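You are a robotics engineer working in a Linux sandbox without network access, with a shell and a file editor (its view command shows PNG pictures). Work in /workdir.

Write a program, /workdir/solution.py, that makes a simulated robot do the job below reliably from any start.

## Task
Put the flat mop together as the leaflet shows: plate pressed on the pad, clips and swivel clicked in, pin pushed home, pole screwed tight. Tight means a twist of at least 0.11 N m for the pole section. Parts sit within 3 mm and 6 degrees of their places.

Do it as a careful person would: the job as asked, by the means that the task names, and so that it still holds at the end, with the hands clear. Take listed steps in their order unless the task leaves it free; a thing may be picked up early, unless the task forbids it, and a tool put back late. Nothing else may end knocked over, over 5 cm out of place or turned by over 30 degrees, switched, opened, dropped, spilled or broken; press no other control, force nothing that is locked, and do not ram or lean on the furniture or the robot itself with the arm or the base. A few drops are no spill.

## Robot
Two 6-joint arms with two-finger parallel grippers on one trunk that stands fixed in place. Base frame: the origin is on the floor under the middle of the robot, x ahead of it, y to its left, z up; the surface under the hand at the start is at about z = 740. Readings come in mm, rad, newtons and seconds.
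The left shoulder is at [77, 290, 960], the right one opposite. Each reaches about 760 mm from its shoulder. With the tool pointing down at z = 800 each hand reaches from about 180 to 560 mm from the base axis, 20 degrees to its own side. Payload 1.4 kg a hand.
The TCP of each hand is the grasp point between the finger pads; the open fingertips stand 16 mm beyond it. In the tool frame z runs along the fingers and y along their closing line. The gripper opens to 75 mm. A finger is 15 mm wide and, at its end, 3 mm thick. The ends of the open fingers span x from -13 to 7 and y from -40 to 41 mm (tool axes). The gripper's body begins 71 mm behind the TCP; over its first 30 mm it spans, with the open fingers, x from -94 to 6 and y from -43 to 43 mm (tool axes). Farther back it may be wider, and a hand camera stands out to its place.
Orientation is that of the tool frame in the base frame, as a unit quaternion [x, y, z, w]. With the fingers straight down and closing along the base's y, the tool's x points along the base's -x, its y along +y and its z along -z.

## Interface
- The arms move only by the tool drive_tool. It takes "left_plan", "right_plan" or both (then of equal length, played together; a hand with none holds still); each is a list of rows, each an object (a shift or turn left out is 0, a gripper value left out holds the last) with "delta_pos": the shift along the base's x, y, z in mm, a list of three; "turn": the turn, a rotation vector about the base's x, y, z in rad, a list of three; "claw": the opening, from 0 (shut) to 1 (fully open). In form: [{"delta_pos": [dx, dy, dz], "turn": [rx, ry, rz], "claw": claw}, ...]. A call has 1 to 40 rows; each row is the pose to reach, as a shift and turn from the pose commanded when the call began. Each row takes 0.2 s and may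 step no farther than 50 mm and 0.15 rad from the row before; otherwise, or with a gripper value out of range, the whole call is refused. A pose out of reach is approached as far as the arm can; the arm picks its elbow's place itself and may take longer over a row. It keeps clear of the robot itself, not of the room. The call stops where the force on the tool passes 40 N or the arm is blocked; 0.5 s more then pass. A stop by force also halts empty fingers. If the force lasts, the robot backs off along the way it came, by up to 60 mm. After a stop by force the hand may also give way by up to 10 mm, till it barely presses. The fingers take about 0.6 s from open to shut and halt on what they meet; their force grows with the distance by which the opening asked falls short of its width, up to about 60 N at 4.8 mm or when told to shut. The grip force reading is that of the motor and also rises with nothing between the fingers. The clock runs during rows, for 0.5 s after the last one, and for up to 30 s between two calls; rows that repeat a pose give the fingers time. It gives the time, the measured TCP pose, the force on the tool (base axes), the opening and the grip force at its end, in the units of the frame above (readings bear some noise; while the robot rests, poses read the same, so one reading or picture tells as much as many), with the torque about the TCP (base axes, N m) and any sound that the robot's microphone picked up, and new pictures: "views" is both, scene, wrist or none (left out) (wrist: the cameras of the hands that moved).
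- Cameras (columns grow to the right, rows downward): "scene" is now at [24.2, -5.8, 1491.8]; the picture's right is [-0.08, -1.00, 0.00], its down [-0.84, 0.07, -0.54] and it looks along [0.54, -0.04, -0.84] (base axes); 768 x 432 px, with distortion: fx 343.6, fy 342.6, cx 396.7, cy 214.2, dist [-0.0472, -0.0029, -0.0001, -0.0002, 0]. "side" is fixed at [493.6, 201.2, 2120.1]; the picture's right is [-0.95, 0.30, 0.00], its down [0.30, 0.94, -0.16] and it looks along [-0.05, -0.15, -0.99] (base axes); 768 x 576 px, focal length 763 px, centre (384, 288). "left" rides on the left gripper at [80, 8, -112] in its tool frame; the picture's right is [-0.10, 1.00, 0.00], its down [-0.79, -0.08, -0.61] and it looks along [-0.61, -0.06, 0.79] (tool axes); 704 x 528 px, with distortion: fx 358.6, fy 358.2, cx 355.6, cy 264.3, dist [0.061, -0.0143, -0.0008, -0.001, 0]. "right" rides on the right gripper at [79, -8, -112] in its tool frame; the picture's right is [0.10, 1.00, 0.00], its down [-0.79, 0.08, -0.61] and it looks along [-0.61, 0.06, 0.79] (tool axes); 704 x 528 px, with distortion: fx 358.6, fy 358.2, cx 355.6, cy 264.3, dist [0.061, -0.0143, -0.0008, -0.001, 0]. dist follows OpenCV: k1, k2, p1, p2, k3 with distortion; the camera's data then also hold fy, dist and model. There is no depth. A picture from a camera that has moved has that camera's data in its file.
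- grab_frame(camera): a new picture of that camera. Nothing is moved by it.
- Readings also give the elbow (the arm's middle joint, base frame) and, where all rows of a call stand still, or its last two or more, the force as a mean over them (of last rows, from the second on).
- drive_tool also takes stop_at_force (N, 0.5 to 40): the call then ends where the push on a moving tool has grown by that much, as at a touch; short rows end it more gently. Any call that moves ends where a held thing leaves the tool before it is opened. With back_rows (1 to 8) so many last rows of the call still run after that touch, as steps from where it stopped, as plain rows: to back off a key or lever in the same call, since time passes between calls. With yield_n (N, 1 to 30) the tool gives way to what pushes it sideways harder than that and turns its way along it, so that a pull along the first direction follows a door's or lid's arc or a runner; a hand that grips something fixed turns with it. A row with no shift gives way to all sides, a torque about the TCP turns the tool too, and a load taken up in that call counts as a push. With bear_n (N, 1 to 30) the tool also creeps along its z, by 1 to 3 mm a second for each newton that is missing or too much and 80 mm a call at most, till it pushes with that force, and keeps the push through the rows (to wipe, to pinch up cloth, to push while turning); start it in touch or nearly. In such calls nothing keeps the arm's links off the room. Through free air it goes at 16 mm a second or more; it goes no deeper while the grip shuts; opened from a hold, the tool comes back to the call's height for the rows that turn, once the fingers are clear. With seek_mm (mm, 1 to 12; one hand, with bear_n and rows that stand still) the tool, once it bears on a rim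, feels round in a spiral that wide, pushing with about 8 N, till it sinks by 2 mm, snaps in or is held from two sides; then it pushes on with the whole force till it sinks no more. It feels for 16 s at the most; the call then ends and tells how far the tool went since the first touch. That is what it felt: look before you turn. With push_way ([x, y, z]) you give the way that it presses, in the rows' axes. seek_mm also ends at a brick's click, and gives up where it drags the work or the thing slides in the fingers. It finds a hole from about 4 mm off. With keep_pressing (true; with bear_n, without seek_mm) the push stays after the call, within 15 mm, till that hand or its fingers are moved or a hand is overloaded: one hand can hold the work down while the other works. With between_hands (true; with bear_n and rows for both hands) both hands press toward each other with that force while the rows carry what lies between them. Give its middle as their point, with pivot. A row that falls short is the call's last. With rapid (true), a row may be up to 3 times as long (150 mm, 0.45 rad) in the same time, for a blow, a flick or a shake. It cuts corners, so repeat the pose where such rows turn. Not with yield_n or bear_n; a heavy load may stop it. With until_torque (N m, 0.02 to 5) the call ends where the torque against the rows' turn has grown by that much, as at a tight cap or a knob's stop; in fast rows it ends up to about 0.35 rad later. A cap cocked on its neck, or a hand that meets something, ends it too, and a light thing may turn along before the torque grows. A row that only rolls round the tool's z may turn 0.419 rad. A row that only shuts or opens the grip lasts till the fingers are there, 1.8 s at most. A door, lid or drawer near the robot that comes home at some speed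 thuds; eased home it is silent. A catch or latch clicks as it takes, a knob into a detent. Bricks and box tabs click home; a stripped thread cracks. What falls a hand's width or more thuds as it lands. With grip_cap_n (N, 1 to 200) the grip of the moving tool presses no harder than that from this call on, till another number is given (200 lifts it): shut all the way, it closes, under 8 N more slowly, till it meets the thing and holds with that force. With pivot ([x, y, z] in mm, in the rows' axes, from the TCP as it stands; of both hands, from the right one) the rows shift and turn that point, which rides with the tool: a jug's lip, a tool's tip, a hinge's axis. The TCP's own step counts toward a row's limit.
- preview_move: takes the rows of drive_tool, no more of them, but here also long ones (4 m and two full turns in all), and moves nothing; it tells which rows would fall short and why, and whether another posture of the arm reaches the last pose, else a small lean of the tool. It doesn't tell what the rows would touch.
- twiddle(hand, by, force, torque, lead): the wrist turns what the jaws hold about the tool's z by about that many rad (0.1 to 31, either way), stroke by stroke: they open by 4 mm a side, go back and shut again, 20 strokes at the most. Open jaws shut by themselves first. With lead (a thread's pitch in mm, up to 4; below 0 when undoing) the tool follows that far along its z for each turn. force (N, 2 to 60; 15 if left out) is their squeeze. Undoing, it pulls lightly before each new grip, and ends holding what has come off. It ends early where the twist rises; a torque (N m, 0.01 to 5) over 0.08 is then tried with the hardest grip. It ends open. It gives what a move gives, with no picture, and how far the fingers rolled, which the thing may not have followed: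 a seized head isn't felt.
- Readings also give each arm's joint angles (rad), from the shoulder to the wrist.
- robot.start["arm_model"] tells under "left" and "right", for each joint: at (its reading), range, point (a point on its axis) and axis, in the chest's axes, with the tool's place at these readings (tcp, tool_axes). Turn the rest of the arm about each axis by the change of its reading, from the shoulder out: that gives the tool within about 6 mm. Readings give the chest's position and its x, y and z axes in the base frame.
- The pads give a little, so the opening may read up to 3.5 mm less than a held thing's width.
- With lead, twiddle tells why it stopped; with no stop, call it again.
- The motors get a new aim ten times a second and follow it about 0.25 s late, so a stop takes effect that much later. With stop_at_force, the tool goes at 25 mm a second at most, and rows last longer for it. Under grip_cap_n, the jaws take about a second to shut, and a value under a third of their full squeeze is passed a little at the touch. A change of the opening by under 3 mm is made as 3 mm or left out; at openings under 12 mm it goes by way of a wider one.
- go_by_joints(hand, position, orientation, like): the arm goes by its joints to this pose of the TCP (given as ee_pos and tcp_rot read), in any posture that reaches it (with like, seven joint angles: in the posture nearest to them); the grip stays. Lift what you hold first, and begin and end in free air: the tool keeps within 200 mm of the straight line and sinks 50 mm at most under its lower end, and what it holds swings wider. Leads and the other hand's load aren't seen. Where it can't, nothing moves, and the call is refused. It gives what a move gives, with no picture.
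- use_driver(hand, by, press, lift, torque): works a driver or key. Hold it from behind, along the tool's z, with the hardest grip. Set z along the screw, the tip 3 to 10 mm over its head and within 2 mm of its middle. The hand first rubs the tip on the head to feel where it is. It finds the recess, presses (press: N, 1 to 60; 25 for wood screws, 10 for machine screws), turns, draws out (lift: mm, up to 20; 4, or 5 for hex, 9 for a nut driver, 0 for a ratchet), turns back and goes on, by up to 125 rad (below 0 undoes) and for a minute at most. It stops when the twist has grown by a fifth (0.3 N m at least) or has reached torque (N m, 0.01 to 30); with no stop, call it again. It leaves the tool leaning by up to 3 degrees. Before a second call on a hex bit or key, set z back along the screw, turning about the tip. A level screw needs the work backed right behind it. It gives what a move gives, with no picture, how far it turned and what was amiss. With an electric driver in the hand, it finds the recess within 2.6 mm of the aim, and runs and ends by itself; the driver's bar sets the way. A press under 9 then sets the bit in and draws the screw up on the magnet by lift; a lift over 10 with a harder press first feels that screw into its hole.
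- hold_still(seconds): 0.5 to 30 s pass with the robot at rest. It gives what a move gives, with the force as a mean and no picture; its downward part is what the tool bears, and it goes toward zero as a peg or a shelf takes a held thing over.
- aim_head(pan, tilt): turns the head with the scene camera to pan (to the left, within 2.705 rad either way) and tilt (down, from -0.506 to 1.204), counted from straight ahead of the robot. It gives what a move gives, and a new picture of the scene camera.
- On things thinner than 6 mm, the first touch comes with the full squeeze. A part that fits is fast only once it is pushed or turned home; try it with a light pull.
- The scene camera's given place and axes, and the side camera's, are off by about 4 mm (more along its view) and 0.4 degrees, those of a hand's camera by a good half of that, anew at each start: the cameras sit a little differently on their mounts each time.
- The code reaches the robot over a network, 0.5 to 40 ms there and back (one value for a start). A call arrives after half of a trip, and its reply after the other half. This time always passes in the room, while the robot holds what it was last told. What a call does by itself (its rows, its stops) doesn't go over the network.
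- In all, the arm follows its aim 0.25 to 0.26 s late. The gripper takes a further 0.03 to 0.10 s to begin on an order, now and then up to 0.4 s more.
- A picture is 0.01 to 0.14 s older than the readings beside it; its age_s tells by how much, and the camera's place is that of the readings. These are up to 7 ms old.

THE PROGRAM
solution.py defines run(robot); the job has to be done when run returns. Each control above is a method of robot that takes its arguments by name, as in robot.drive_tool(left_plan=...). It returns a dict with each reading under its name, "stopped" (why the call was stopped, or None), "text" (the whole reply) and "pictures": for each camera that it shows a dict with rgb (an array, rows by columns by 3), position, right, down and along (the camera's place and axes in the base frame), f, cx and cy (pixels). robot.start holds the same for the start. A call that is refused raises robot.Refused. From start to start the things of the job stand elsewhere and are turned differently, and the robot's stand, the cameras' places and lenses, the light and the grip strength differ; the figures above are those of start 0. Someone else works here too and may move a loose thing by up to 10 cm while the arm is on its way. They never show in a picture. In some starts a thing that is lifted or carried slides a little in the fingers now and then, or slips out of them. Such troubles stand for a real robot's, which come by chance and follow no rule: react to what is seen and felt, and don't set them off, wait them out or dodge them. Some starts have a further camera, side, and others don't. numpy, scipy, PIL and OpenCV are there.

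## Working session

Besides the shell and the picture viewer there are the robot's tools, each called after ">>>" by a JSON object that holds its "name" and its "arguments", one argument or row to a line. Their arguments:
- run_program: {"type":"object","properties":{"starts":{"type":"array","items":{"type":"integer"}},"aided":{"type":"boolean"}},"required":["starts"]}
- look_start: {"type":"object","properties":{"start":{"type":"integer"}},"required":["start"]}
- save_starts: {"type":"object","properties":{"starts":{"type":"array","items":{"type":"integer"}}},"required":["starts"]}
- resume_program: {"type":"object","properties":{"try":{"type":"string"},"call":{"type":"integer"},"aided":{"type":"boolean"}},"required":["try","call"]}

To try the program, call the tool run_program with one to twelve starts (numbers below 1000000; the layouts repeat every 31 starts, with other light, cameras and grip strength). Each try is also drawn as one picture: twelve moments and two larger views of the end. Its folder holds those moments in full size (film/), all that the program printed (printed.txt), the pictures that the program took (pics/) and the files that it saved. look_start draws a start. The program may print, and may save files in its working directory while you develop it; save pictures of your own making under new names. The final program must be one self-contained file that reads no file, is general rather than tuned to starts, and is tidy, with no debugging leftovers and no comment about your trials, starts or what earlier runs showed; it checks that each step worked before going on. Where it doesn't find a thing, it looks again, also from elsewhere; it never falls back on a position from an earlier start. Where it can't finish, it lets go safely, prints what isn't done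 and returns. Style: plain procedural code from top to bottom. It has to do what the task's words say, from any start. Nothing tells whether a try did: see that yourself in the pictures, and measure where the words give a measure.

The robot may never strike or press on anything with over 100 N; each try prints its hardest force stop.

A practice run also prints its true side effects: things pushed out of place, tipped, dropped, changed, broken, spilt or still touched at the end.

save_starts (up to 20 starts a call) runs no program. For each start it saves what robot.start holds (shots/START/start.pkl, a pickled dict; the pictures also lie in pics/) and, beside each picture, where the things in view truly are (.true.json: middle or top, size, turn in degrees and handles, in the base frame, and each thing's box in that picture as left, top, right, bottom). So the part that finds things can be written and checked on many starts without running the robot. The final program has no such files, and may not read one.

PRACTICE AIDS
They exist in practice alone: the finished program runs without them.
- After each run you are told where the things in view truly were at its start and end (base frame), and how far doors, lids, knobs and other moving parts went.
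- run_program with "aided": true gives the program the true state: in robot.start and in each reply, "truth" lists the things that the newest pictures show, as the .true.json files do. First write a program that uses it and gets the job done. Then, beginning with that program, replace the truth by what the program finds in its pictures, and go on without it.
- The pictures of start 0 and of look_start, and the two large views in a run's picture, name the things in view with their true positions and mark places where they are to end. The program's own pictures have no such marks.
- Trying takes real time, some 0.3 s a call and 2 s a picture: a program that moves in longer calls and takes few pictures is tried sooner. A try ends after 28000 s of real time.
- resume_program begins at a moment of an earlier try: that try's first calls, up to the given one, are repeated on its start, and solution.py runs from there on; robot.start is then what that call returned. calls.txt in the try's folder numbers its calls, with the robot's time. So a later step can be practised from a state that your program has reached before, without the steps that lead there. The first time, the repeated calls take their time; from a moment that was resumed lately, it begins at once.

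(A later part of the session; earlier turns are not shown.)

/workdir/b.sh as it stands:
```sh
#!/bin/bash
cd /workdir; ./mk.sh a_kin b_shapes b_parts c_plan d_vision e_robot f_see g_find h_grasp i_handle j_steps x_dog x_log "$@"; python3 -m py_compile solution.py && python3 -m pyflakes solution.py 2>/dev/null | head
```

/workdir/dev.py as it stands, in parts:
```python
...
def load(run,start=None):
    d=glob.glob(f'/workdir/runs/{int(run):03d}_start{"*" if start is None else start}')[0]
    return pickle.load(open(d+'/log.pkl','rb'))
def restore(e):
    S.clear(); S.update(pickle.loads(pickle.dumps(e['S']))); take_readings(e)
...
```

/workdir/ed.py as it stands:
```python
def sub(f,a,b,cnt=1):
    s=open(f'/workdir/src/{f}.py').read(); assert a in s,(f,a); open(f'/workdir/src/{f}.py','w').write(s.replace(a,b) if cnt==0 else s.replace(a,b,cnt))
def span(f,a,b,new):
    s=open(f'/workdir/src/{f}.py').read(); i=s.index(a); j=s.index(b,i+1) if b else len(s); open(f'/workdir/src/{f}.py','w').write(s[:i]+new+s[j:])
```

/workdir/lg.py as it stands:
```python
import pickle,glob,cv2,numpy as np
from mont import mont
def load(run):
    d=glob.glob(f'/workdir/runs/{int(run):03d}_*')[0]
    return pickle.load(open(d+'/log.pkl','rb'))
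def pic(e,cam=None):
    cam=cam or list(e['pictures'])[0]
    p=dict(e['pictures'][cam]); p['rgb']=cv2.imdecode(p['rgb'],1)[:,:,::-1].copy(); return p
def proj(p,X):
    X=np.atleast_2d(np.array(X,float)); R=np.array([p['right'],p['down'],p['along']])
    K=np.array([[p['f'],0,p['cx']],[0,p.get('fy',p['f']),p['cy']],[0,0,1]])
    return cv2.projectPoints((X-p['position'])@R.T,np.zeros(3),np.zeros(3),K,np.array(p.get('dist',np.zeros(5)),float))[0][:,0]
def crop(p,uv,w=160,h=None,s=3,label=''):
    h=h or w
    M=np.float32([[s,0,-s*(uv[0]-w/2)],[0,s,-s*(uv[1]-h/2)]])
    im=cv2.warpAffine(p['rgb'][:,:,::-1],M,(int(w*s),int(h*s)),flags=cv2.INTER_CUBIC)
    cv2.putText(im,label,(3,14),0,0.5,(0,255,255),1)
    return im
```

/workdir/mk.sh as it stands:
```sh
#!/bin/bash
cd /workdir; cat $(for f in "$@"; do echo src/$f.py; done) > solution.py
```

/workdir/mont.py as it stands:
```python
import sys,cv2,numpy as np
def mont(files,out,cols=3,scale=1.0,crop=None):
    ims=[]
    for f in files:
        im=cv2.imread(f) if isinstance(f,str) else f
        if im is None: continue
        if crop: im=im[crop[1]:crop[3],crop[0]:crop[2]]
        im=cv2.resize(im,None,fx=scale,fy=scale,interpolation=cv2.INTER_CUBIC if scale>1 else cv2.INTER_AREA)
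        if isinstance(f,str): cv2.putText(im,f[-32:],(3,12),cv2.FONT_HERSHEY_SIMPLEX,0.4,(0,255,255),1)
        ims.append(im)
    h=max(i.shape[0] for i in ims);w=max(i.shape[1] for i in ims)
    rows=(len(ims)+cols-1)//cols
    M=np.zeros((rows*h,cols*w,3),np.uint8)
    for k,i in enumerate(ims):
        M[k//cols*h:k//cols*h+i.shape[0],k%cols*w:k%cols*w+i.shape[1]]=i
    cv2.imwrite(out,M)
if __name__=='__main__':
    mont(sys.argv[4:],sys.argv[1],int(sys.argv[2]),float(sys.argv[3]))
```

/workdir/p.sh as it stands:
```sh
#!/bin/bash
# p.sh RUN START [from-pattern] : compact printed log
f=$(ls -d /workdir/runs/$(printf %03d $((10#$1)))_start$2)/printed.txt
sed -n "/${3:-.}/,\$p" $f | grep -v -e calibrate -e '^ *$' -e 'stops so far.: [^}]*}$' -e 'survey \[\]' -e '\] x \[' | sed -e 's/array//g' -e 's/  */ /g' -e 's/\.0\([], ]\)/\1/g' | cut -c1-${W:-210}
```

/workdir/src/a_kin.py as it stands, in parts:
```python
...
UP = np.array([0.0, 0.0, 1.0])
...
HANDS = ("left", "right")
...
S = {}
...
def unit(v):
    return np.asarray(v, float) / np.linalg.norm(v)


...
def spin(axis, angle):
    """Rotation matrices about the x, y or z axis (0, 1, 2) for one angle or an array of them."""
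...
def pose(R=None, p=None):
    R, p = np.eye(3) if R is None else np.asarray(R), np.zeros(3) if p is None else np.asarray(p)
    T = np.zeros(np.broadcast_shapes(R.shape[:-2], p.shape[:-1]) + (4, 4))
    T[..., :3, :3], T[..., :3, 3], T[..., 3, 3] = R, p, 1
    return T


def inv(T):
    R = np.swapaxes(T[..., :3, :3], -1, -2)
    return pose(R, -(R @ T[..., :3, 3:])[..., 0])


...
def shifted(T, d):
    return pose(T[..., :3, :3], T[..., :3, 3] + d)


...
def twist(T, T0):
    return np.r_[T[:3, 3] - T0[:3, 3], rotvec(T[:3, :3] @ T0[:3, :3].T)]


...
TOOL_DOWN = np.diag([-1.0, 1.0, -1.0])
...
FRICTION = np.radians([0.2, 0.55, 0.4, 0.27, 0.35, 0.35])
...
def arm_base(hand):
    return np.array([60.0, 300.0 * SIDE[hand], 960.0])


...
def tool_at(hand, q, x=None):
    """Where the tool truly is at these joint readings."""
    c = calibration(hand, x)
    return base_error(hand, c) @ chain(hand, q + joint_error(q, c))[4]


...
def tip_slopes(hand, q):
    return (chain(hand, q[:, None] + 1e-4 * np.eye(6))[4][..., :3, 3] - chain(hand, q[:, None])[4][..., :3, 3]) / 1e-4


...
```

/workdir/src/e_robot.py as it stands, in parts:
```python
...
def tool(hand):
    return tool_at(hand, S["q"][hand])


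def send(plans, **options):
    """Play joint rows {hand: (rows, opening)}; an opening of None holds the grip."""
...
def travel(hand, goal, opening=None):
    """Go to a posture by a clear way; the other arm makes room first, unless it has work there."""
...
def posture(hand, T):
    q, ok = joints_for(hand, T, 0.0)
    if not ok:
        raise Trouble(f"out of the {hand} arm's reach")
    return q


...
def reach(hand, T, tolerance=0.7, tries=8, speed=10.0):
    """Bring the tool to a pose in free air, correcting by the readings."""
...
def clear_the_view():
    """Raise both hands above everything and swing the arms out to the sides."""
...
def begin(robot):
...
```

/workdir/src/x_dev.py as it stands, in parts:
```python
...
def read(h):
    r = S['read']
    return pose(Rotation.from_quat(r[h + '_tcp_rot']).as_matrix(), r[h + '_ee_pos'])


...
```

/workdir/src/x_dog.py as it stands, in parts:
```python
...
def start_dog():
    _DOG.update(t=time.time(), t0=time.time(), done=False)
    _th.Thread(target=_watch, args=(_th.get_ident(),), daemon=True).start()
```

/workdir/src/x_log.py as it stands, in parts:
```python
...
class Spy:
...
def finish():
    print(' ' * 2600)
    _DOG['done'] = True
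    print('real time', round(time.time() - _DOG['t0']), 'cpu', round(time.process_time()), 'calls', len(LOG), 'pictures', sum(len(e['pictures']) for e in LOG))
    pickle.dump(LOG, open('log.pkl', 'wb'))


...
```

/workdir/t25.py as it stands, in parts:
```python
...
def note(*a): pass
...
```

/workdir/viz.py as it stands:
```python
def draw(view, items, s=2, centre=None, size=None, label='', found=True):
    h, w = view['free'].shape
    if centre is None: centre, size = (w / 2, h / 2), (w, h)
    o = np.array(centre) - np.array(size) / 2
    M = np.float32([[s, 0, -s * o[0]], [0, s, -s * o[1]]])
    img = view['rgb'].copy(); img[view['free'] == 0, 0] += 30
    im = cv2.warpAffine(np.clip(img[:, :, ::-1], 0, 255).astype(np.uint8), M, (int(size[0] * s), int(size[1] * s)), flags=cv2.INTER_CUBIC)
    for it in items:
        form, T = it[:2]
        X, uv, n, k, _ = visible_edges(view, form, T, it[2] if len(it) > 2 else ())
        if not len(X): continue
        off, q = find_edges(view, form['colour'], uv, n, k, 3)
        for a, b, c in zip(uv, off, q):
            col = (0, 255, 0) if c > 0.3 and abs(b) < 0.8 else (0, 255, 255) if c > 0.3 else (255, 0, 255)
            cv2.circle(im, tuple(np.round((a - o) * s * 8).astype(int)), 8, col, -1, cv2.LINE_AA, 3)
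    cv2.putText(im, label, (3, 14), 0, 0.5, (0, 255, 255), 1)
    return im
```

```bash
cd /workdir && W=230 ./p.sh 30 12 | grep -v "spot pole" | head -70
```

```text
[497 t=630] stroke 0 24 [-0.3 -1.8 1.6] [0. 0.02 0.02] [] [ 0.1 0.3 -0.5 0.4 0.2 0.6] <plate [390, 23, 761] -108 0> <socket [390, 23, 819] 71 1> <section [391, 25, 979] -108 1>
[503 t=639] back <plate [390, 23, 761] -108 0> <socket [390, 23, 819] 72 0> <section [390, 23, 979] -107 0> [ 4.87 -6.12 4.34]
[506 t=643] grip 26.6 [ 400.37 21.38 1082.97]
[508 t=649] stroke 1 25 [-0.6 -2.4 0.6] [-0.01 0. 0.02] [] [ 0. 0.7 -1.5 1. -0.1 0.5] <plate [390, 23, 761] -108 0> <socket [390, 23, 819] 71 0> <section [389, 23, 977] 127 0>
[514 t=658] back <plate [390, 23, 761] -108 0> <socket [390, 23, 819] 71 0> <section [389, 23, 977] 127 0> [-0.18 2.55 8. ]
[518 t=663] grip 27 [ 399.83 23.24 1078.49]
[520 t=669] stroke 2 25 [0.7 0.1 2.6] [-0.04 -0.05 0.02] [] [ 0.2 -0. -0.4 0.4 -0.1 0.6] <plate [390, 23, 761] -108 0> <socket [390, 23, 819] 70 1> <section [390, 25, 976] 1 1>
[526 t=678] back <plate [390, 23, 761] -108 0> <socket [390, 23, 819] 71 0> <section [390, 23, 976] 2 0> [-3.79 0.99 2.19]
[529 t=682] grip 26.6 [ 399.06 23.4 1081.45]
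[531 t=688] stroke 3 25 [-0.1 -2.7 0.5] [-0.04 -0.09 0.03] [] [ 0.2 0.6 -1.4 1. -0.2 0.6] <plate [390, 23, 761] -108 0> <socket [390, 23, 819] 71 1> <section [388, 25, 975] -125 1>
[537 t=697] back <plate [390, 23, 761] -108 0> <socket [390, 23, 819] 71 0> <section [390, 23, 975] -125 0> [ 2.11 -0.16 4.85]
[541 t=702] grip 27 [ 401.89 23.91 1077.07]
[543 t=708] stroke 4 25 [-0.4 -1.4 0.7] [-0.04 -0.06 0.07] [] [ 0.1 0.8 -1.8 0.9 -0.4 0.5] <plate [390, 23, 761] -108 0> <socket [390, 23, 819] 70 1> <section [389, 26, 973] 109 1>
[549 t=717] back <plate [390, 23, 761] -108 0> <socket [390, 23, 819] 71 0> <section [389, 23, 973] 109 0> [1.43 4.76 5.72]
[552 t=720] grip 26.7 [ 398.2 21.72 1078.25]
[554 t=727] stroke 5 25 [ 0.7 -2.9 0. ] [-0.02 -0.12 0.06] [] [ 0.2 -0.2 -0.1 0.2 -0.1 -0.2] <plate [390, 23, 761] -108 0> <socket [390, 23, 819] 70 0> <section [389, 24, 972] -17 0>
[560 t=736] back <plate [390, 23, 761] -108 0> <socket [390, 23, 819] 71 0> <section [390, 23, 972] -17 0> [-0.12 -2.08 7.12]
[562 t=738] grip 26.9 [ 398.59 23.97 1076.59]
[564 t=745] stroke 6 25 [ 0. -3.3 1.3] [-0.06 -0.15 0.05] [] [ 0.1 0.4 -1.2 1. -0.6 0.2] <plate [390, 23, 761] -108 0> <socket [389, 23, 819] 71 1> <section [387, 25, 970] -144 1>
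[570 t=754] back <plate [390, 23, 761] -108 0> <socket [390, 23, 819] 71 0> <section [389, 23, 970] -144 0> None
[571 t=756] grip 26.6 [ 398.59 23.97 1076.59]
[573 t=759] stroke 7 9 [0.8 0. 4. ] [-0.04 0.04 0.03] [] [ 0. 0.3 -0.7 0.3 0. 0.2] <plate [390, 23, 761] -108 0> <socket [389, 23, 819] 70 1> <section [388, 22, 970] 171 1>
[575 t=762] stroke 7 8 [-0.8 -2.3 1.2] [-0.02 -0.11 0.06] [] [ 0.1 0. -0.4 0.1 -0.2 0.4] <plate [390, 23, 761] -108 0> <socket [389, 23, 819] 70 1> <section [387, 23, 969] 131 1>
[577 t=764] stroke 7 8 [-0.9 -2.2 -0.7] [ 0.03 -0.06 0.04] [] [ 0.1 -0.4 0.1 -0.4 -0.4 -0.3] <plate [390, 23, 761] -108 0> <socket [389, 23, 819] 70 1> <section [387, 25, 969] 90 1>
[583 t=774] back <plate [390, 23, 761] -108 0> <socket [390, 23, 819] 71 0> <section [389, 23, 969] 90 0> [2.56 0.74 5.09]
[587 t=778] grip 26.9 [ 399.23 25.98 1074.06]
[589 t=781] stroke 8 8 [1.1 0.6 3.2] [0.04 0.01 0.05] [] [ 0.1 0.1 -0.3 0.1 0.2 0.1] <plate [390, 23, 761] -108 0> <socket [389, 23, 819] 70 1> <section [387, 23, 968] 50 1>
[591 t=784] stroke 8 8 [ 0.2 -0.4 1.5] [ 0. -0.06 0.17] [] [ 0.1 0.2 -0.6 0.4 0.4 0.9] <plate [389, 23, 761] -108 1> <socket [388, 24, 819] 69 1> <section [386, 25, 968] 10 1>
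[593 t=787] stroke 8 8 [-0.1 -1.7 2.4] [-0.06 -0.06 0.43] [] [-0.1 0.2 -0.6 0.4 0.2 1.4] <plate [411, 10, 762] -143 6> <socket [406, 14, 819] 33 7> <section [392, 24, 967] -26 7>
[599 t=796] back <plate [411, 10, 762] -144 6> <socket [405, 15, 819] 37 8> <section [389, 30, 967] -23 8> None
[600 t=797] grip 24.8 [ 399.23 25.98 1074.06]
[601 t=799] REPLY drive_tool stopped in row 7 (right hand): the held thing left the tool; the commanded pose is now the measured one {}
[601 t=799] TROUBLE stopped in row 7 (right hand): the held thing left the tool; the commanded pose is now the measured one
real time 225 cpu 3 calls 108 pictures 41
```

```bash
cd /workdir && grep -h -o "'heard': [^}]*" runs/0[12]*/printed.txt | sort | uniq -c | sort -rn | head; cat > u1.py <<'E'
exec(open('dev.py').read())
for run,st in ((26,7),(26,0),(26,12),(26,13)):
    L=load(run,st)
    last=max(i for i,e in enumerate(L) if any(l and l[0]=='socket' for l in e['S']['load'].values()))
    h=[h for h in HANDS if L[last]['S']['load'][h]][0]
    P=L[last]['S']['at']['plate']
    for i in range(last-7,last+4):
        e=L[i]; restore(e)
        T=inv(P)@tool(h)
        print(st,i, e['call'][:5], T[:3,3].round(1), np.degrees(twist(T,inv(P)@tool_at(h,L[last]['S']['q'][h]))[3:]).round(1), (P[:3,:3].T@S['force'][h]).round(1), S['opening'][h], [ (t['centre'],t['tilt']) for t in e.get('truth',[]) if 'socket' in t['name'] or 'fork' in t['name']] if e['pictures'] else '')
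    print(T[:3,:3].round(2))
E
python3 u1.py | head -70
```

```text
     20 'heard': 'snap'
      2 'heard': 'thud'
      1 'heard': 'thud', 'stopped in row 9 (right hand)': 'the held thing left the tool; the commanded pose is now the measured one'
      1 'heard': 'thud', 'stopped in row 6 (left hand)': 'the held thing left the tool; the commanded pose is now the measured one'
      1 'heard': 'pop'Traceback (most recent call last):
  File "/workdir/u1.py", line 4, in <module>
    last=max(i for i,e in enumerate(L) if any(l and l[0]=='socket' for l in e['S']['load'].values()))
  File "/workdir/u1.py", line 4, in <genexpr>
    last=max(i for i,e in enumerate(L) if any(l and l[0]=='socket' for l in e['S']['load'].values()))
                                                                            ~~~~~~^^^^^^^^
KeyError: 'load'
```

```bash
cd /workdir && sed -i "s/e\['S'\]\['load'\].values()/e['S'].get('load',{}).values()/" u1.py && python3 u1.py | head -70; grep -n "'pop'" runs/0[12]*/printed.txt | cut -c1-200
```

```text
7 340 drive [ -0.6   0.3 119.3] [1.  0.5 0. ] [ 0.1 -0.2  0.3] 28.1 
7 341 drive [  0.1  -0.1 109.5] [0.9 0.4 0. ] [ 0.1 -0.5  0.5] 28.1 
7 342 drive [-3.2  1.  96.4] [ 0.8  0.5 -0.1] [0.7 0.  2.9] 28.1 
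7 343 grab_ [-3.2  1.  96.4] [ 0.8  0.5 -0.1] [0.7 0.  2.9] 28.1 [([404.0, 50.0, 825.0], 2), ([405.0, 54.0, 778.0], 0)]
7 344 drive [-3.6  2.4 95.7] [0.5 0.4 0.1] [0.1 0.1 4.8] 28.1 
7 345 drive [-3.6  2.8 95.4] [0.6 0.4 0.1] [0.2 0.7 7.9] 28.1 
7 346 drive [-3.9  1.5 96.5] [0. 0. 0.] [2.6 0.2 2.5] 28.1 
7 347 grab_ [-3.9  1.5 96.5] [0. 0. 0.] [2.6 0.2 2.5] 28.1 [([404.0, 50.0, 825.0], 1), ([405.0, 54.0, 778.0], 0)]
7 348 drive [-4.9  2.1 95.5] [0.5 0.1 0. ] [ 0.7 -0.6  0.4] 44.9 
7 349 drive [ -8.1  30.  125.5] [ 1.   0.7 -0.3] [ 0.7 -0.8 -0.5] 44.9 
7 350 grab_ [ -8.1  30.  125.5] [ 1.   0.7 -0.3] [ 0.7 -0.8 -0.5] 44.9 [([420.0, 97.0, 788.0], 107), ([405.0, 54.0, 778.0], 0)]
[[-0.    1.   -0.03]
 [ 0.78 -0.02 -0.62]
 [-0.62 -0.02 -0.78]]
0 541 drive [ -0.8   1.  118.8] [ 0.7  0.1 -1. ] [ 0.8 -0.5  0. ] 28.0 
0 542 drive [  0.3   0.3 113.9] [ 0.4 -0.5 -1. ] [1.2 0.3 0.8] 28.0 
0 543 drive [ 0.3 -0.1 98.3] [ 0.1 -0.4 -0.7] [-0.1 -0.1  3.7] 28.0 
0 544 grab_ [ 0.3 -0.1 98.3] [ 0.1 -0.4 -0.7] [-0.1 -0.1  3.7] 28.0 [([415.0, -27.0, 830.0], 2), ([414.0, -27.0, 778.0], 0)]
0 545 drive [ 0.8  1.4 95.7] [ 0.3 -0.2 -0.3] [-1.3 -0.3  2.3] 28.0 
0 546 drive [ 0.1  1.8 90.4] [ 0.3  0.  -0.1] [-0.4  0.2  3.9] 28.0 
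0 547 drive [ 0.5  1.  90.4] [0. 0. 0.] [-0.7  0.3 -0.5] 28.0 
0 548 grab_ [ 0.5  1.  90.4] [0. 0. 0.] [-0.7  0.3 -0.5] 28.0 [([415.0, -28.0, 821.0], 2), ([414.0, -27.0, 778.0], 0)]
0 549 drive [ 0.2  1.2 90.1] [ 0. -0.  0.] [0.6 0.1 0.5] 45.0 
0 550 drive [ -1.1  24.4 125. ] [ 0.7  0.5 -0.1] [-0.   0.1 -0.6] 45.0 
0 551 grab_ [ -1.1  24.4 125. ] [ 0.7  0.5 -0.1] [-0.   0.1 -0.6] 45.0 [([414.0, -27.0, 819.0], 0), ([414.0, -27.0, 778.0], 0)]
[[-0.    1.   -0.01]
 [ 0.88 -0.   -0.48]
 [-0.48 -0.01 -0.88]]
12 330 drive [ -1.6   5.3 120.3] [1.  0.  0.2] [-0.4  0.2 -0.4] 28.0 
12 331 drive [ -1.9   4.2 110.2] [0.8 0.1 0.2] [ 0.3  1.7 -0.1] 28.0 
12 332 drive [-0.8  3.  94.4] [ 0.8 -0.   0.4] [-1.  -2.   0.3] 28.0 
12 333 grab_ [-0.8  3.  94.4] [ 0.8 -0.   0.4] [-1.  -2.   0.3] 28.0 [([396.0, 20.0, 824.0], 2), ([397.0, 21.0, 778.0], 0)]
12 334 drive [-0.2  5.6 89.1] [0.6 0.  0.1] [-1.1 -0.9  2.9] 28.0 
12 335 drive [ 0.1  6.1 88.3] [ 0.4  0.1 -0.1] [-0.6 -0.9  6.8] 28.0 
12 336 drive [ 0.1  4.5 89.8] [0. 0. 0.] [-0.2  0.4  1.1] 28.0 
12 337 grab_ [ 0.1  4.5 89.8] [0. 0. 0.] [-0.2  0.4  1.1] 28.0 [([395.0, 22.0, 819.0], 3), ([397.0, 21.0, 778.0], 1)]
12 338 drive [ 0.2  4.5 89.8] [0. 0. 0.] [ 0.4  0.3 -0.3] 44.9 
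12 339 drive [ -0.3  29.6 125.9] [-0.1  0.1  0.2] [-1.  -1.3 -0.1] 44.9 
12 340 grab_ [ -0.3  29.6 125.9] [-0.1  0.1  0.2] [-1.  -1.3 -0.1] 44.9 [([397.0, 21.0, 819.0], 0), ([397.0, 21.0, 778.0], 0)]
[[-0.01  1.    0.01]
 [ 0.84  0.01 -0.55]
 [-0.55  0.   -0.84]]
13 337 drive [  0.6   2.6 123.4] [ 3.2  0.3 -0.7] [0.3 0.2 0. ] 28.0 
13 338 drive [  0.3   2.  112.8] [ 3.   0.1 -0.7] [ 0.8 -0.9  0.3] 28.0 
13 339 drive [ 0.2  2.4 94.4] [ 3.   0.4 -0.7] [ 0.3 -0.7  1.8] 28.0 
13 340 grab_ [ 0.2  2.4 94.4] [ 3.   0.4 -0.7] [ 0.3 -0.7  1.8] 28.0 [([388.0, -34.0, 819.0], 0), ([388.0, -34.0, 778.0], 0)]
13 341 drive [ 0.4  6.5 94.1] [ 0.1 -0.   0. ] [ 1.6 -1.8  6.2] 28.0 
13 342 drive [ 0.5  7.4 92.9] [0.2 0.  0.1] [ 0.3 -0.3  8. ] 28.0 
13 343 drive [ 0.   5.7 94.4] [0. 0. 0.] [ 0.6 -0.7  1.7] 28.0 
13 344 grab_ [ 0.   5.7 94.4] [0. 0. 0.] [ 0.6 -0.7  1.7] 28.0 [([387.0, -34.0, 819.0], 3), ([388.0, -34.0, 778.0], 0)]
13 345 drive [-0.1  5.7 94.3] [ 0. -0. -0.] [ 0.9 -0.6  1.4] 44.9 
13 346 drive [ -1.8  28.8 129.3] [0.4 0.4 0.2] [ 0.3 -0.3 -0.8] 44.9 
13 347 grab_ [ -1.8  28.8 129.3] [0.4 0.4 0.2] [ 0.3 -0.3 -0.8] 44.9 [([389.0, -34.0, 819.0], 0), ([388.0, -34.0, 778.0], 0)]
[[-0.02  1.    0.01]
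 [ 0.85  0.02 -0.53]
 [-0.53 -0.   -0.85]]
runs/026_start0/printed.txt:68:[225 t=268] REPLY drive_tool None {'heard': 'pop'}
```

```bash
cd /workdir && W=200 ./p.sh 26 0 "STEP push_in ..clip1" | head -75 | grep -v -e route -e "spot " -e "at grasp"
```

```text
[100 t=141] STEP push_in ('clip1',)
[105 t=152] plan clip1 left final 26 tilts [ 9.96 10. ] [451.32 106.59 752.7 ]
[114 t=161] gripped clip1 25.2 26
[116 t=162] load clip1 0.88 34 [-0.48 -0.24 -1.07 -0.17 0.55 -0.8 ]
[118 t=166] load clip1 0.96 37 [ 0.48 0.26 -0.48 0.04 0.43 -0.45]
[119 t=166] seat clip1 0.97 0.86 [ 1.55 2.32 29.23 0.82 0.22 0.69] sd [0.6 0.3 0.58] [0.12 0.11 0.14]
[121 t=167] seat clip1 0.95 0.84 [ 1.52 -0.15 20.6 0.15 0.04 0.42] sd [0.61 0.31 0.58] [0.13 0.11 0.14]
[152 t=197] close_in 6 [-0.55 0.51 0. ] 1.692240006950101
[153 t=198] down [ 0.88 0.04 7.44 -0.33 -0.94 -0.12] [-1.1 -0.2 7.3]
[154 t=198] seat clip1 0.92 0.82 [-0.41 -0.85 8.13 -1.01 -0.03 -0.41] sd [0.64 0.32 0.58] [0.16 0.12 0.16]
[156 t=200] seat clip1 0.94 0.83 [-0.82 0.02 17.5 0.15 -0.18 -0.75] sd [0.61 0.3 0.57] [0.13 0.12 0.14]
[182 t=224] close_in 6 [0.09 0.68 0. ] 2.465722056377899
[183 t=226] down [ 0.21 0.49 6.89 -0.47 -1.13 0.09] [-0.8 0.9 4.9]
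[184 t=226] seat clip1 0.91 0.83 [ 0.04 -0.46 7.93 -1.3 0.12 0.28] sd [0.66 0.32 0.58] [0.16 0.12 0.17]
[188 t=229] seat clip1 0.96 0.83 [ 0.19 -0.83 18.11 -0.03 -0.19 -0.41] sd [0.61 0.3 0.57] [0.14 0.11 0.15]
[214 t=254] close_in 5 [ 0.6 -0.31 0. ] 0.07987045996515008
[215 t=255] down [-0.42 0.6 1.36 -0.37 -0.85 0.05] [-1. 0.5 4.6]
[217 t=256] seat clip1 0.9 0.83 [ 0.21 0.94 2.82 -0.39 0.04 0.13] sd [0.69 0.34 0.62] [0.17 0.12 0.17]
[218 t=257] press 4 [-1.78 0.85 1.78 -0.01 0.03 0.02] [ 0.1 -0.2 6. ]
[219 t=259] press 8 [-1.74 0.79 1.24 -0.04 -0.02 0.02] [-0.1 -0.5 9.6]
[220 t=260] press 12 [-2.43 0.36 0.21 0.05 0.11 0.02] [ 0.4 -0.4 13.5]
[221 t=261] press 16 [-2.48 1. -0.61 0.14 0.4 0.07] [-1.2 0.5 18.1]
[222 t=263] press 20 [-2.35 1.25 -1.2 0.2 0.45 0.14] [-0.9 0.3 22.7]
[223 t=264] press 25 [-5.08 1.71 -3.84 0.43 0.94 0.03] [-0.3 -1. 26.3]
[224 t=266] REPLY drive_tool None {'heard': 'snap'}
[224 t=266] press 32 [-7.23 3.42 -9.21 0.66 1.52 0.14] [ 0.6 0. 29.2]
[225 t=268] REPLY drive_tool None {'heard': 'pop'}
[226 t=268] seat clip1 0.92 0.83 [0.38 1. 2.45 0.26 0.07 0.03] sd [0.69 0.33 0.63] [0.17 0.13 0.18]
[229 t=272] <plate [414, -28, 761] -111 0> <clip [396, 226, 751] 52 0> <clip [463, 98, 765] 69 0>
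[229 t=272] STEP push_in ('clip2',)
[235 t=294] plan clip2 left final 26 tilts [24.89 25. ] [ 358.06 -148.9 752.7 ]
[244 t=306] gripped clip2 25.1 26
[246 t=307] load clip2 0.82 35 [ 0.37 -0.13 -0.06 -0.12 -0.02 -0.29]
[248 t=312] load clip2 0.83 36 [ 0.44 0.03 -0.37 -0.02 -0.19 0.06]
[249 t=312] seat clip2 0.83 0.85 [ 0.12 -1.46 31.02 -0.1 0.28 -0.37] sd [0.65 0.44 0.45] [0.22 0.09 0.17]
[252 t=314] seat clip2 0.79 0.8 [-0.24 0.33 19.35 -0.25 -0.37 0.17] sd [0.72 0.48 0.5 ] [0.2 0.09 0.17]
[268 t=331] close_in 3 [ 0.12 -0.68 0. ] 1.3813774768078702
[269 t=332] down [ 1.98 -2.58 7.72 -1.03 -0.69 -0.02] [ 1.5 -1.3 1.8]
[270 t=332] seat clip2 0.64 0.83 [-3.46 -1.69 7.87 -0.63 0.64 0.07] sd [0.74 0.41 0.47] [0.24 0.1 0.19]
[273 t=334] seat clip2 0.78 0.82 [-0.83 0.89 20.45 -0.46 -0.29 -0.34] sd [0.72 0.38 0.47] [0.2 0.09 0.17]
[303 t=364] close_in 6 [0.5 1.93 0. ] 2.545226324431951
[304 t=365] down [ 1.56 -3.21 6.92 -1.24 -0.86 0.05] [ 0.7 -0.6 0.1]
[305 t=365] seat clip2 0.62 0.83 [-0.91 -4.33 7.6 -0.99 0.94 0.27] sd [0.77 0.43 0.49] [0.21 0.1 0.17]
[308 t=368] seat clip2 0.74 0.81 [ 0.86 1.4 17.6 0.14 -0.21 -0.02] sd [0.74 0.41 0.5 ] [0.21 0.09 0.19]
[339 t=397] close_in 6 [-0.77 0.73 0. ] 2.327414871360247
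[340 t=399] down [ 1.61 -3.51 7.86 -1.35 -0.85 -0.26] [-0.2 -0.8 0.5]
[341 t=399] seat clip2 0.67 0.83 [-3.93 -2.66 9. -0.93 1.01 -0.32] sd [0.78 0.45 0.5 ] [0.21 0.1 0.18]
[344 t=401] seat clip2 0.76 0.81 [-0.82 0.85 18.21 -0.16 0.1 -0.08] sd [0.73 0.4 0.49] [0.21 0.09 0.18]
[375 t=433] close_in 7 [0.22 0.67 0. ] 2.529952778560073
[376 t=434] down [-0.28 -0.83 5.12 -0.23 -0.24 -0.28] [0. 0.4 1.3]
[378 t=435] seat clip2 0.84 0.84 [-0.04 -0.16 5.3 -0.11 0.24 -0.2 ] sd [0.75 0.41 0.5 ] [0.25 0.1 0.21]
[379 t=437] press 4 [-2. 0.67 0.29 0.11 0.28 -0.33] [-0.4 -1.4 5.2]
[380 t=439] press 8 [-2.22 1.07 -0.87 -0.08 0.37 -0.41] [-1.5 2.1 7.7]
[381 t=440] press 12 [-2.75 1.68 -2.46 0.1 0.5 -0.39] [-1.4 1.5 12.3]
[382 t=442] REPLY drive_tool None {'heard': 'snap'}
[382 t=442] press 16 [-3.72 2.05 -3.6 0.27 0.57 -0.39] [ 0.6 -2.3 16.7]
[384 t=444] seat clip2 0.77 0.87 [ 0.22 0.13 0.51 -0.35 0.03 0.24] sd [0.78 0.43 0.51] [0.26 0.11 0.2 ]
[387 t=447] <plate [414, -27, 761] -111 0> <clip [366, -154, 764] 69 0> <clip [463, 98, 765] 69 0>
[387 t=447] STEP push_in ('fork',)
[393 t=468] plan fork left relay 34 tilts [10.03 10. ] [390. 294.43 753. ]
[405 t=487] gripped fork 33.2 34
```

```bash
cd /workdir && cat > u1.py <<'E'
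exec(open('dev.py').read())
np.set_printoptions(formatter={'float':lambda x:f'{x:5.2f}'})
L=load(26,0); h='left'
prev=None
for i in range(273,306):
    e=L[i]; restore(e); q=S['q'][h]; cmd=L[i+1]['S']['cmd'][h]
    if prev is not None and e['call']!='grab_frame': print(i, len(e['kw'].get('left_plan',[])),'dq',np.degrees(q-prev),'lag',np.degrees(cmd-q), tool(h)[:3,3].round(1))
    prev=q
print(np.degrees(q)); print(tip_slopes(h,q[None])[0]/57.3)
E
python3 u1.py | head -50
```

```text
274 3 dq [-0.21  0.32 -0.09 -0.15 -0.42  0.09] lag [-0.22  0.94 -0.67  0.19 -0.34  0.06] [357.60 -147.20 796.50]
275 2 dq [-0.09  0.14 -0.04 -0.12 -0.00 -0.02] lag [-0.17  0.96 -0.46 -0.03 -0.34  0.05] [358.50 -146.90 795.50]
276 2 dq [ 0.01  0.29  0.14 -0.52  0.01  0.05] lag [-0.16  0.78 -0.36  0.14 -0.35  0.02] [358.70 -147.50 792.60]
277 2 dq [ 0.00  0.03  0.16 -0.45  0.00 -0.01] lag [-0.16  0.79 -0.12  0.15 -0.35  0.04] [359.20 -148.20 791.90]
278 3 dq [-0.14 -1.00  0.55  1.39 -0.17 -0.05] lag [-0.02 -0.56 -1.58  1.16 -0.22  0.20] [356.80 -143.00 797.00]
279 3 dq [ 0.09  0.13  0.08 -1.59 -0.03  0.17] lag [ 0.04  1.01 -0.90  0.55 -0.07  0.21] [359.10 -148.40 796.70]
280 2 dq [ 0.05 -0.07  0.34 -0.28  0.06  0.09] lag [-0.01  0.97 -0.57  0.26 -0.13  0.12] [358.60 -148.20 795.80]
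281 2 dq [ 0.12  0.10  0.04 -0.18  0.02  0.06] lag [-0.15  0.83 -0.06 -0.07 -0.16  0.04] [357.80 -149.10 794.90]
282 1 dq [-0.23 -0.09 -1.40  3.19 -0.08 -0.10] lag [-0.10 -0.84 -0.24 -0.18 -0.03 -0.07] [356.40 -143.30 800.10]
283 3 dq [ 0.11  0.05  0.71 -1.29  0.03  0.01] lag [-0.15 -0.42  0.70 -1.10  0.06 -0.18] [356.50 -145.00 797.10]
284 1 dq [-0.15 -0.05 -0.96  1.17 -0.04 -0.06] lag [-0.08 -0.59 -0.39  0.12  0.20 -0.24] [357.70 -144.50 801.50]
285 4 dq [ 0.11  0.18  1.71 -2.52  0.12 -0.01] lag [-0.10  0.89 -0.44  0.43  0.21 -0.30] [357.80 -145.70 793.30]
286 2 dq [-0.07  0.06  0.28 -0.18  0.05  0.04] lag [-0.01  1.16 -0.89  0.46  0.17 -0.32] [357.90 -144.50 791.50]
287 3 dq [ 0.01 -0.08 -2.27  2.68  0.01 -0.28] lag [ 0.04  0.58 -0.38  0.27  0.13 -0.11] [358.40 -145.20 801.60]
288 4 dq [ 0.09  0.37  1.25 -1.71 -0.03  0.06] lag [ 0.02  0.67  0.04 -0.22  0.13  0.05] [357.40 -145.40 793.20]
289 2 dq [ 0.02  0.54 -0.15 -0.06  0.03 -0.03] lag [ 0.01  0.54 -0.12 -0.25  0.10  0.09] [357.10 -145.00 789.20]
290 3 dq [-0.05 -0.52 -1.11  2.04 -0.05  0.11] lag [ 0.01 -0.93 -0.59  0.12  0.11  0.16] [356.70 -144.00 797.80]
291 3 dq [-0.06  0.02  1.54 -2.53  0.07  0.04] lag [ 0.07 -0.49 -0.47  0.44  0.05  0.20] [358.60 -145.50 792.00]
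292 2 dq [ 0.07 -0.01  0.01 -0.07 -0.03  0.01] lag [ 0.06 -0.18 -0.58  0.33  0.11  0.25] [358.10 -146.10 792.00]
293 2 dq [ 0.04  0.09 -0.05 -0.08 -0.04 -0.02] lag [ 0.05 -0.01 -0.56  0.18  0.15  0.28] [357.90 -146.60 791.50]
294 2 dq [-0.01 -0.02  0.05 -0.30  0.04 -0.04] lag [ 0.06  0.22 -0.54  0.21  0.11  0.33] [358.70 -147.40 791.80]
295 2 dq [ 0.08  0.00  0.09 -0.43 -0.01  0.06] lag [-0.02  0.28 -0.27  0.22  0.13  0.27] [358.70 -149.00 791.70]
296 3 dq [-0.21 -0.13 -1.64  3.30  0.03  0.19] lag [ 0.05 -0.96 -0.41  0.13  0.08  0.08] [357.70 -144.10 798.50]
297 3 dq [ 0.02 -0.05  0.85 -1.60  0.07  0.01] lag [ 0.12 -0.45  0.41 -0.48 -0.02 -0.10] [359.00 -146.00 796.00]
298 2 dq [ 0.13 -0.03  0.07 -0.14  0.02  0.00] lag [ 0.06 -0.22  0.42 -0.61 -0.02 -0.04] [358.20 -146.90 796.00]
299 2 dq [-0.02 -0.04  0.09 -0.46 -0.03  0.01] lag [ 0.07 -0.04  0.53 -0.48  0.01 -0.05] [359.10 -148.20 796.40]
300 2 dq [ 0.00  0.15  0.71 -0.59 -0.06 -0.02] lag [ 0.08 -0.27  0.45 -0.44  0.07 -0.02] [358.10 -146.80 791.80]
301 2 dq [-0.01 -0.08  0.34 -0.44  0.05  0.01] lag [ 0.09 -0.01  0.24 -0.30  0.02 -0.04] [358.40 -146.90 791.30]
302 2 dq [-0.00  0.05 -0.07  0.06 -0.04  0.01] lag [ 0.11  0.08  0.52 -0.70  0.06 -0.03] [358.30 -147.00 791.10]
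303 2 dq [ 0.17 -0.00  0.61 -1.08  0.01 -0.03] lag [-0.06  0.22  0.11  0.04  0.05  0.00] [357.70 -148.80 788.90]
304 5 dq [-0.09  0.22  0.57 -1.28  0.05 -0.02] lag [ 0.04  0.85  0.26 -0.25  0.01  0.03] [359.40 -149.60 785.30]
[57.79 59.06 60.73 36.76 102.73 36.70]
[[-8.06 -5.30  0.00]
 [-1.58  2.51 -9.30]
 [-2.84  4.51 -5.35]
 [-2.20  3.49 -1.12]
 [ 2.44  1.63  0.18]
 [-0.25 -0.72  0.06]]
```

```bash
cd /workdir && cat > src/e7.py <<'E'


def run(robot):
    start_dog(); robot = Spy(robot); begin(robot)
    try:
        clear_the_view()
        rng = np.random.default_rng(1)
        for hand, P, tilt in (('left', (358, -147, 870), 25), ('left', (450, 140, 860), 8), ('right', (405, 30, 880), 38), ('right', (360, -110, 860), 5)):
            out = unit((np.array(P) - arm_base(hand)) * (1, 1, 0))
            R = spin(2, math.atan2(out[1], out[0])) @ spin(1, -math.radians(tilt)) @ spin(2, 0.5) @ TOOL_DOWN
            T0 = pose(R, P)
            travel(hand, posture(hand, shifted(T0, 20 * UP)), 30.0)
            def err(T):
                return twist(tool(hand), T)[:3]
            for name in ('A', 'R', 'D1', 'D2', 'D3'):
                T = shifted(T0, rng.uniform(-6, 6, 3))
                reach(hand, shifted(T, 12 * UP), 3, 1)
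                goal = posture(hand, T); d = (posture(hand, shifted(T, -5 * UP)) - posture(hand, shifted(T, 5 * UP))) / 10
                c = np.zeros(6); res = []
                def rows(end):
                    if name in 'AR':
                        z = np.r_[np.linspace(-6, -18, 3), -18, np.arange(-16, end + 0.1, 2.0), end]
                        r = goal + c + z[:, None] * d + np.sign(d) * FRICTION * np.clip((z[:, None] + 15) / 3, -1, 1)
                        if name == 'R':
                            r += np.sign(d) * np.maximum(0, 2.0 * FRICTION - 12 * np.abs(d)) * np.clip((z[:, None] + 6) / 12, -1, 0)
                        return r
                    amp = {'1': 1.2, '2': 2.0, '3': 3.0}[name[1]]
                    z0 = -err(T)[2]
                    z = np.r_[np.linspace(z0, end, 7)[1:], [end] * 5]
                    a = amp * np.r_[np.ones(5), np.linspace(1, 0, 6)] * (-1) ** np.arange(11)
                    return goal + c + z[:, None] * d + a[:, None] * FRICTION
                for k in range(4):
                    send({hand: (rows(0), None)})
                    res.append(err(T))
                    c += (goal - S['q'][hand]) * (1.0 if k == 0 else 0.7)
                for end in (4, 8):
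                    send({hand: (rows(end), None)})
                    res.append(err(shifted(T, -end * UP)))
                res = np.array(res)
                note(hand, name, 'lat', np.linalg.norm(res[:, :2], axis=1).round(1), 'z', res[:, 2].round(1), 'c', np.degrees(c).round(1))
    except Trouble as e:
        note('TROUBLE', e)
    finally:
        finish()
E
./b.sh e7
```

```text
(no output)
```

>>> {"name": "run_program", "arguments": {
  "starts": [0,7,13],
  "aided": true
}}

```text
start 0: the program crashed; ended at 98 s after 36 calls; force stops 0; side effects: none; picture: runs/031_start0/film.png
truly, at the start (base frame, mm): mop pad middle [515.0, -30.0, 744.0], turned -90.0 degrees; mop plate middle [352.0, -10.0, 752.0], turned -82.0 degrees; pole socket middle [485.0, -92.0, 791.0], turned -106.0 degrees; hinge pin middle [327.0, -330.0, 748.0], turned 114.0 degrees; end clip middle [396.0, 226.0, 751.0], turned 52.0 degrees; end clip middle [539.0, 362.0, 751.0], turned 51.0 degrees; swivel fork middle [476.0, 206.0, 753.0], turned 11.0 degrees; pole section middle [508.0, -353.0, 885.0], turned -101.0 degrees; mop parts holder middle [516.0, -313.0, 758.0], turned -101.0 degrees
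truly, at the end (base frame, mm): mop pad middle [515.0, -30.0, 744.0], turned -90.0 degrees; mop plate middle [352.0, -10.0, 752.0], turned -82.0 degrees; pole socket middle [485.0, -92.0, 791.0], turned -106.0 degrees; hinge pin middle [327.0, -330.0, 748.0], turned 114.0 degrees; end clip middle [396.0, 226.0, 751.0], turned 52.0 degrees; end clip middle [539.0, 362.0, 751.0], turned 51.0 degrees; swivel fork middle [476.0, 206.0, 753.0], turned 11.0 degrees; pole section middle [508.0, -353.0, 885.0], turned -101.0 degrees; mop parts holder middle [516.0, -313.0, 758.0], turned -101.0 degrees
                                                                                                                                                                                                                                                                                                                                                                                                                                                                                                                                                                                                                                                                                                                                                                                                                                                                                                                                                                                                                                                                                                                                                                                                                                                                                                                                                                                                                                                                                                                                                                                           
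real time 49 cpu 1 calls 36 pictures 4
Traceback (most recent call last):
  File "solution.py", line 2352, in run
    send({hand: (rows(0), None)})
    ~~~~^^^^^^^^^^^^^^^^^^^^^^^^^
  File "solution.py", line 872, in send
    reply = call("drive_tool", **arguments, **options)
  File "solution.py", line 823, in call
    reply = getattr(S["robot"], control)(**arguments)
  File "solution.py", line 2272, in f
    try: r = getattr(self.robot, name)(**kw)
             ~~~~~~~~~~~~~~~~~~~~~~~~~^^^^^^
Refused: row 3 steps farther than a row can; nothing moved

start 7: the program crashed; ended at 99 s after 37 calls; force stops 0; side effects: none; picture: runs/031_start7/film.png
truly, at the start (base frame, mm): mop pad middle [523.0, 58.0, 744.0], turned -83.0 degrees; mop plate middle [334.0, 76.0, 752.0], turned -90.0 degrees; pole socket middle [617.0, -258.0, 782.0], turned 143.0 degrees; hinge pin middle [350.0, -240.0, 748.0], turned 124.0 degrees; end clip middle [348.0, 302.0, 751.0], turned -155.0 degrees; end clip middle [484.0, 413.0, 751.0], turned 116.0 degrees; swivel fork middle [462.0, 308.0, 753.0], turned -179.0 degrees; pole section middle [499.0, -265.0, 885.0], turned -68.0 degrees; mop parts holder middle [484.0, -228.0, 758.0], turned -68.0 degrees
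truly, at the end (base frame, mm): mop pad middle [523.0, 58.0, 744.0], turned -83.0 degrees; mop plate middle [334.0, 76.0, 752.0], turned -90.0 degrees; pole socket middle [617.0, -258.0, 782.0], turned 143.0 degrees; hinge pin middle [350.0, -240.0, 748.0], turned 124.0 degrees; end clip middle [348.0, 302.0, 751.0], turned -155.0 degrees; end clip middle [484.0, 413.0, 751.0], turned 116.0 degrees; swivel fork middle [462.0, 308.0, 753.0], turned -179.0 degrees; pole section middle [499.0, -265.0, 885.0], turned -68.0 degrees; mop parts holder middle [484.0, -228.0, 758.0], turned -68.0 degrees
                                                                                                                                                                                                                                                                                                                                                                                                                                                                                                                                                                                                                                                                                                                                                                                                                                                                                                                                                                                                                                                                                                                                                                                                                                                                                                                                                                                                                                                                                                                                                                                           
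real time 49 cpu 1 calls 37 pictures 4
Traceback (most recent call last):
  File "solution.py", line 2352, in run
    send({hand: (rows(0), None)})
    ~~~~^^^^^^^^^^^^^^^^^^^^^^^^^
  File "solution.py", line 872, in send
    reply = call("drive_tool", **arguments, **options)
  File "solution.py", line 823, in call
    reply = getattr(S["robot"], control)(**arguments)
  File "solution.py", line 2272, in f
    try: r = getattr(self.robot, name)(**kw)
             ~~~~~~~~~~~~~~~~~~~~~~~~~^^^^^^
Refused: row 3 steps farther than a row can; nothing moved

start 13: the program crashed; ended at 97 s after 36 calls; force stops 0; side effects: none; picture: runs/031_start13/film.png
truly, at the start (base frame, mm): mop pad middle [401.0, -52.0, 744.0], turned -90.0 degrees; mop plate middle [245.0, -15.0, 752.0], turned 78.0 degrees; pole socket middle [337.0, -328.0, 782.0], turned 21.0 degrees; hinge pin middle [314.0, -385.0, 748.0], turned 109.0 degrees; end clip middle [257.0, 278.0, 751.0], turned 169.0 degrees; end clip middle [443.0, 195.0, 751.0], turned -16.0 degrees; swivel fork middle [401.0, 316.0, 753.0], turned -98.0 degrees; pole section middle [442.0, -468.0, 885.0], turned -94.0 degrees; mop parts holder middle [444.0, -428.0, 758.0], turned -94.0 degrees
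truly, at the end (base frame, mm): mop pad middle [401.0, -52.0, 744.0], turned -90.0 degrees; mop plate middle [245.0, -15.0, 752.0], turned 78.0 degrees; pole socket middle [337.0, -328.0, 782.0], turned 21.0 degrees; hinge pin middle [314.0, -385.0, 748.0], turned 109.0 degrees; end clip middle [257.0, 278.0, 751.0], turned 169.0 degrees; end clip middle [443.0, 195.0, 751.0], turned -16.0 degrees; swivel fork middle [401.0, 316.0, 753.0], turned -98.0 degrees; pole section middle [442.0, -468.0, 885.0], turned -94.0 degrees; mop parts holder middle [444.0, -428.0, 758.0], turned -94.0 degrees; mop leaflet middle [700.0, -204.0, 873.0], turned -81.0 degrees
                                                                                                                                                                                                                                                                                                                                                                                                                                                                                                                                                                                                                                                                                                                                                                                                                                                                                                                                                                                                                                                                                                                                                                                                                                                                                                                                                                                                                                                                                                                                                                                           
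real time 49 cpu 1 calls 36 pictures 4
Traceback (most recent call last):
  File "solution.py", line 2352, in run
    send({hand: (rows(0), None)})
    ~~~~^^^^^^^^^^^^^^^^^^^^^^^^^
  File "solution.py", line 872, in send
    reply = call("drive_tool", **arguments, **options)
  File "solution.py", line 823, in call
    reply = getattr(S["robot"], control)(**arguments)
  File "solution.py", line 2272, in f
    try: r = getattr(self.robot, name)(**kw)
             ~~~~~~~~~~~~~~~~~~~~~~~~~^^^^^^
Refused: row 3 steps farther than a row can; nothing moved
```

```bash
cd /workdir && for s in 0 7 13; do W=150 ./p.sh 31 $s | grep -v route | cut -d']' -f2- | head -24; done
```

```text
 left A lat [1.9 1.1 0.6 0.8 0.5 0.2] z [ 1.2 0.3 -0.8 1.2 -0.2 0.3] c [-0.2 0.3 -0.3 0.2 -0.1 -0.2]
 left R lat [0.4 0.5 0.3 0.4 0.6 0.8] z [ 1.8 -0.7 -0.7 0. 1.3 0.1] c [ 0. 0.4 -0.5 0.4 -0. -0. ]
 left D1 lat [0.8 3.1 1.3 0.9 1.2 0.2] z [ 2.2 -3. 1. 0.1 -1.9 0.7] c [ 0. 0.1 -0.1 0.1 -0.1 -0.1]
 left D2 lat [1. 2.8 0.8 1.4 1.8 2.5] z [-0.3 -2.4 1.9 -1.3 0.1 -0.3] c [ 0.1 0.1 -0.4 0.1 0.1 0.1]
real time 49 cpu 1 calls 36 pictures 4
Traceback (most recent call last):
(Robot())
 File "solution.py", line 2352, in run
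 send({hand: (rows(0), None)})
 ~~~~^^^^^^^^^^^^^^^^^^^^^^^^^
 File "solution.py", line 872, in send
 reply = call("drive_tool", **arguments, **options)
 File "solution.py", line 823, in call
, control)(**arguments)
 File "solution.py", line 2272, in f
 try: r = getattr(self.robot, name)(**kw)
 ~~~~~~~~~~~~~~~~~~~~~~~~~^^^^^^
 return self._answer()
 ~~~~~~~~~~~~^^
 left A lat [1.9 1. 2.1 1.5 1.3 0.3] z [ 1.8 -1.1 1. -2.6 0.8 -0.7] c [-0.2 0.2 -0.3 0. -0.2 -0.3]
 left R lat [1.9 1.3 1.3 0.3 0.9 0.5] z [-2.3 3.7 1.2 0.6 -0.5 -0.4] c [-0.1 0.3 -0.2 0.1 -0.1 -0.3]
 left D1 lat [1.3 2.3 1.8 2.6 1.9 1. ] z [-1.7 3.1 -5.9 -2.5 2.9 2.1] c [ 0. -0.1 -1. 0.4 0. -0.1]
 left D2 lat [0.8 1.2 2. 1.2 2.8 1.6] z [-0.1 -4.9 4.5 -0.6 0.5 -4.6] c [ 0. 0.2 -0.5 0.4 0. 0.1]
real time 49 cpu 1 calls 37 pictures 4
Traceback (most recent call last):
(Robot())
 File "solution.py", line 2352, in run
 send({hand: (rows(0), None)})
 ~~~~^^^^^^^^^^^^^^^^^^^^^^^^^
 File "solution.py", line 872, in send
 reply = call("drive_tool", **arguments, **options)
 File "solution.py", line 823, in call
, control)(**arguments)
 File "solution.py", line 2272, in f
 try: r = getattr(self.robot, name)(**kw)
 ~~~~~~~~~~~~~~~~~~~~~~~~~^^^^^^
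 return self._answer()
 ~~~~~~~~~~~~^^
 left A lat [1.1 2.9 1.2 0.7 0.7 0.6] z [ 2.4 -6.3 2.1 1.6 0.1 1.8] c [-0.2 0. 0.1 -0.2 -0.2 -0.2]
 left R lat [0.5 0.4 1.6 1.2 0.4 0.8] z [ 2. -1.8 -1.9 2.6 -0.3 -1.6] c [-0.1 0.2 -0.1 -0.1 0.1 -0.1]
 left D1 lat [0.4 0.6 0.8 1.4 0.3 2.3] z [ 1.3 -1.5 -1.6 0.8 0.7 -0.1] c [ 0.2 0. -0.1 0. 0.1 0.1]
 left D2 lat [0.4 2.4 1.7 1.9 2.2 1.2] z [-0.7 3.7 -1.7 -1. 2.8 -1.6] c [ 0.1 0.2 -0.3 -0. 0.1 0. ]
real time 49 cpu 1 calls 36 pictures 4
Traceback (most recent call last):
(Robot())
 File "solution.py", line 2352, in run
 send({hand: (rows(0), None)})
 ~~~~^^^^^^^^^^^^^^^^^^^^^^^^^
 File "solution.py", line 872, in send
 reply = call("drive_tool", **arguments, **options)
 File "solution.py", line 823, in call
, control)(**arguments)
 File "solution.py", line 2272, in f
 try: r = getattr(self.robot, name)(**kw)
 ~~~~~~~~~~~~~~~~~~~~~~~~~^^^^^^
 return self._answer()
 ~~~~~~~~~~~~^^
```

```bash
cd /workdir && python3 - <<'E'
from ed import *
span('e7',"            for name in ('A'","    except Trouble",'''            for name, speed, run_up, top in (('R2', 2.0, 2.0, 18), ('R3', 2.0, 3.2, 18), ('slow', 1.0, 2.5, 16), ('fast', 3.5, 2.5, 21)):
                T = shifted(T0, rng.uniform(-6, 6, 3))
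                reach(hand, shifted(T, 12 * UP), 3, 1)
                goal = posture(hand, T); d = (posture(hand, shifted(T, -5 * UP)) - posture(hand, shifted(T, 5 * UP))) / 10
                c = np.zeros(6); res = []
                def rows(end):
                    z = np.r_[np.linspace(-8, -top, 3), -top, np.arange(speed - top, end + 0.1, speed), end]
                    r = goal + c + z[:, None] * d + np.sign(d) * FRICTION * np.clip((z[:, None] + top - 3) / 3, -1, 1)
                    return r + np.sign(d) * np.maximum(0, run_up * FRICTION - 12 * np.abs(d)) * np.clip((z[:, None] + top - 12) / 12, -1, 0)
                for k in range(7):
                    send({hand: (rows(0), None)})
                    res.append(err(T))
                    c += (goal - S['q'][hand]) / (k + 1.3)
                res = np.array(res)
                note(hand, name, 'lat', np.linalg.norm(res[:, :2], axis=1).round(1), 'z', res[:, 2].round(1), 'c', np.degrees(c).round(1))
''')
E
./b.sh e7
```

```text
(no output)
```

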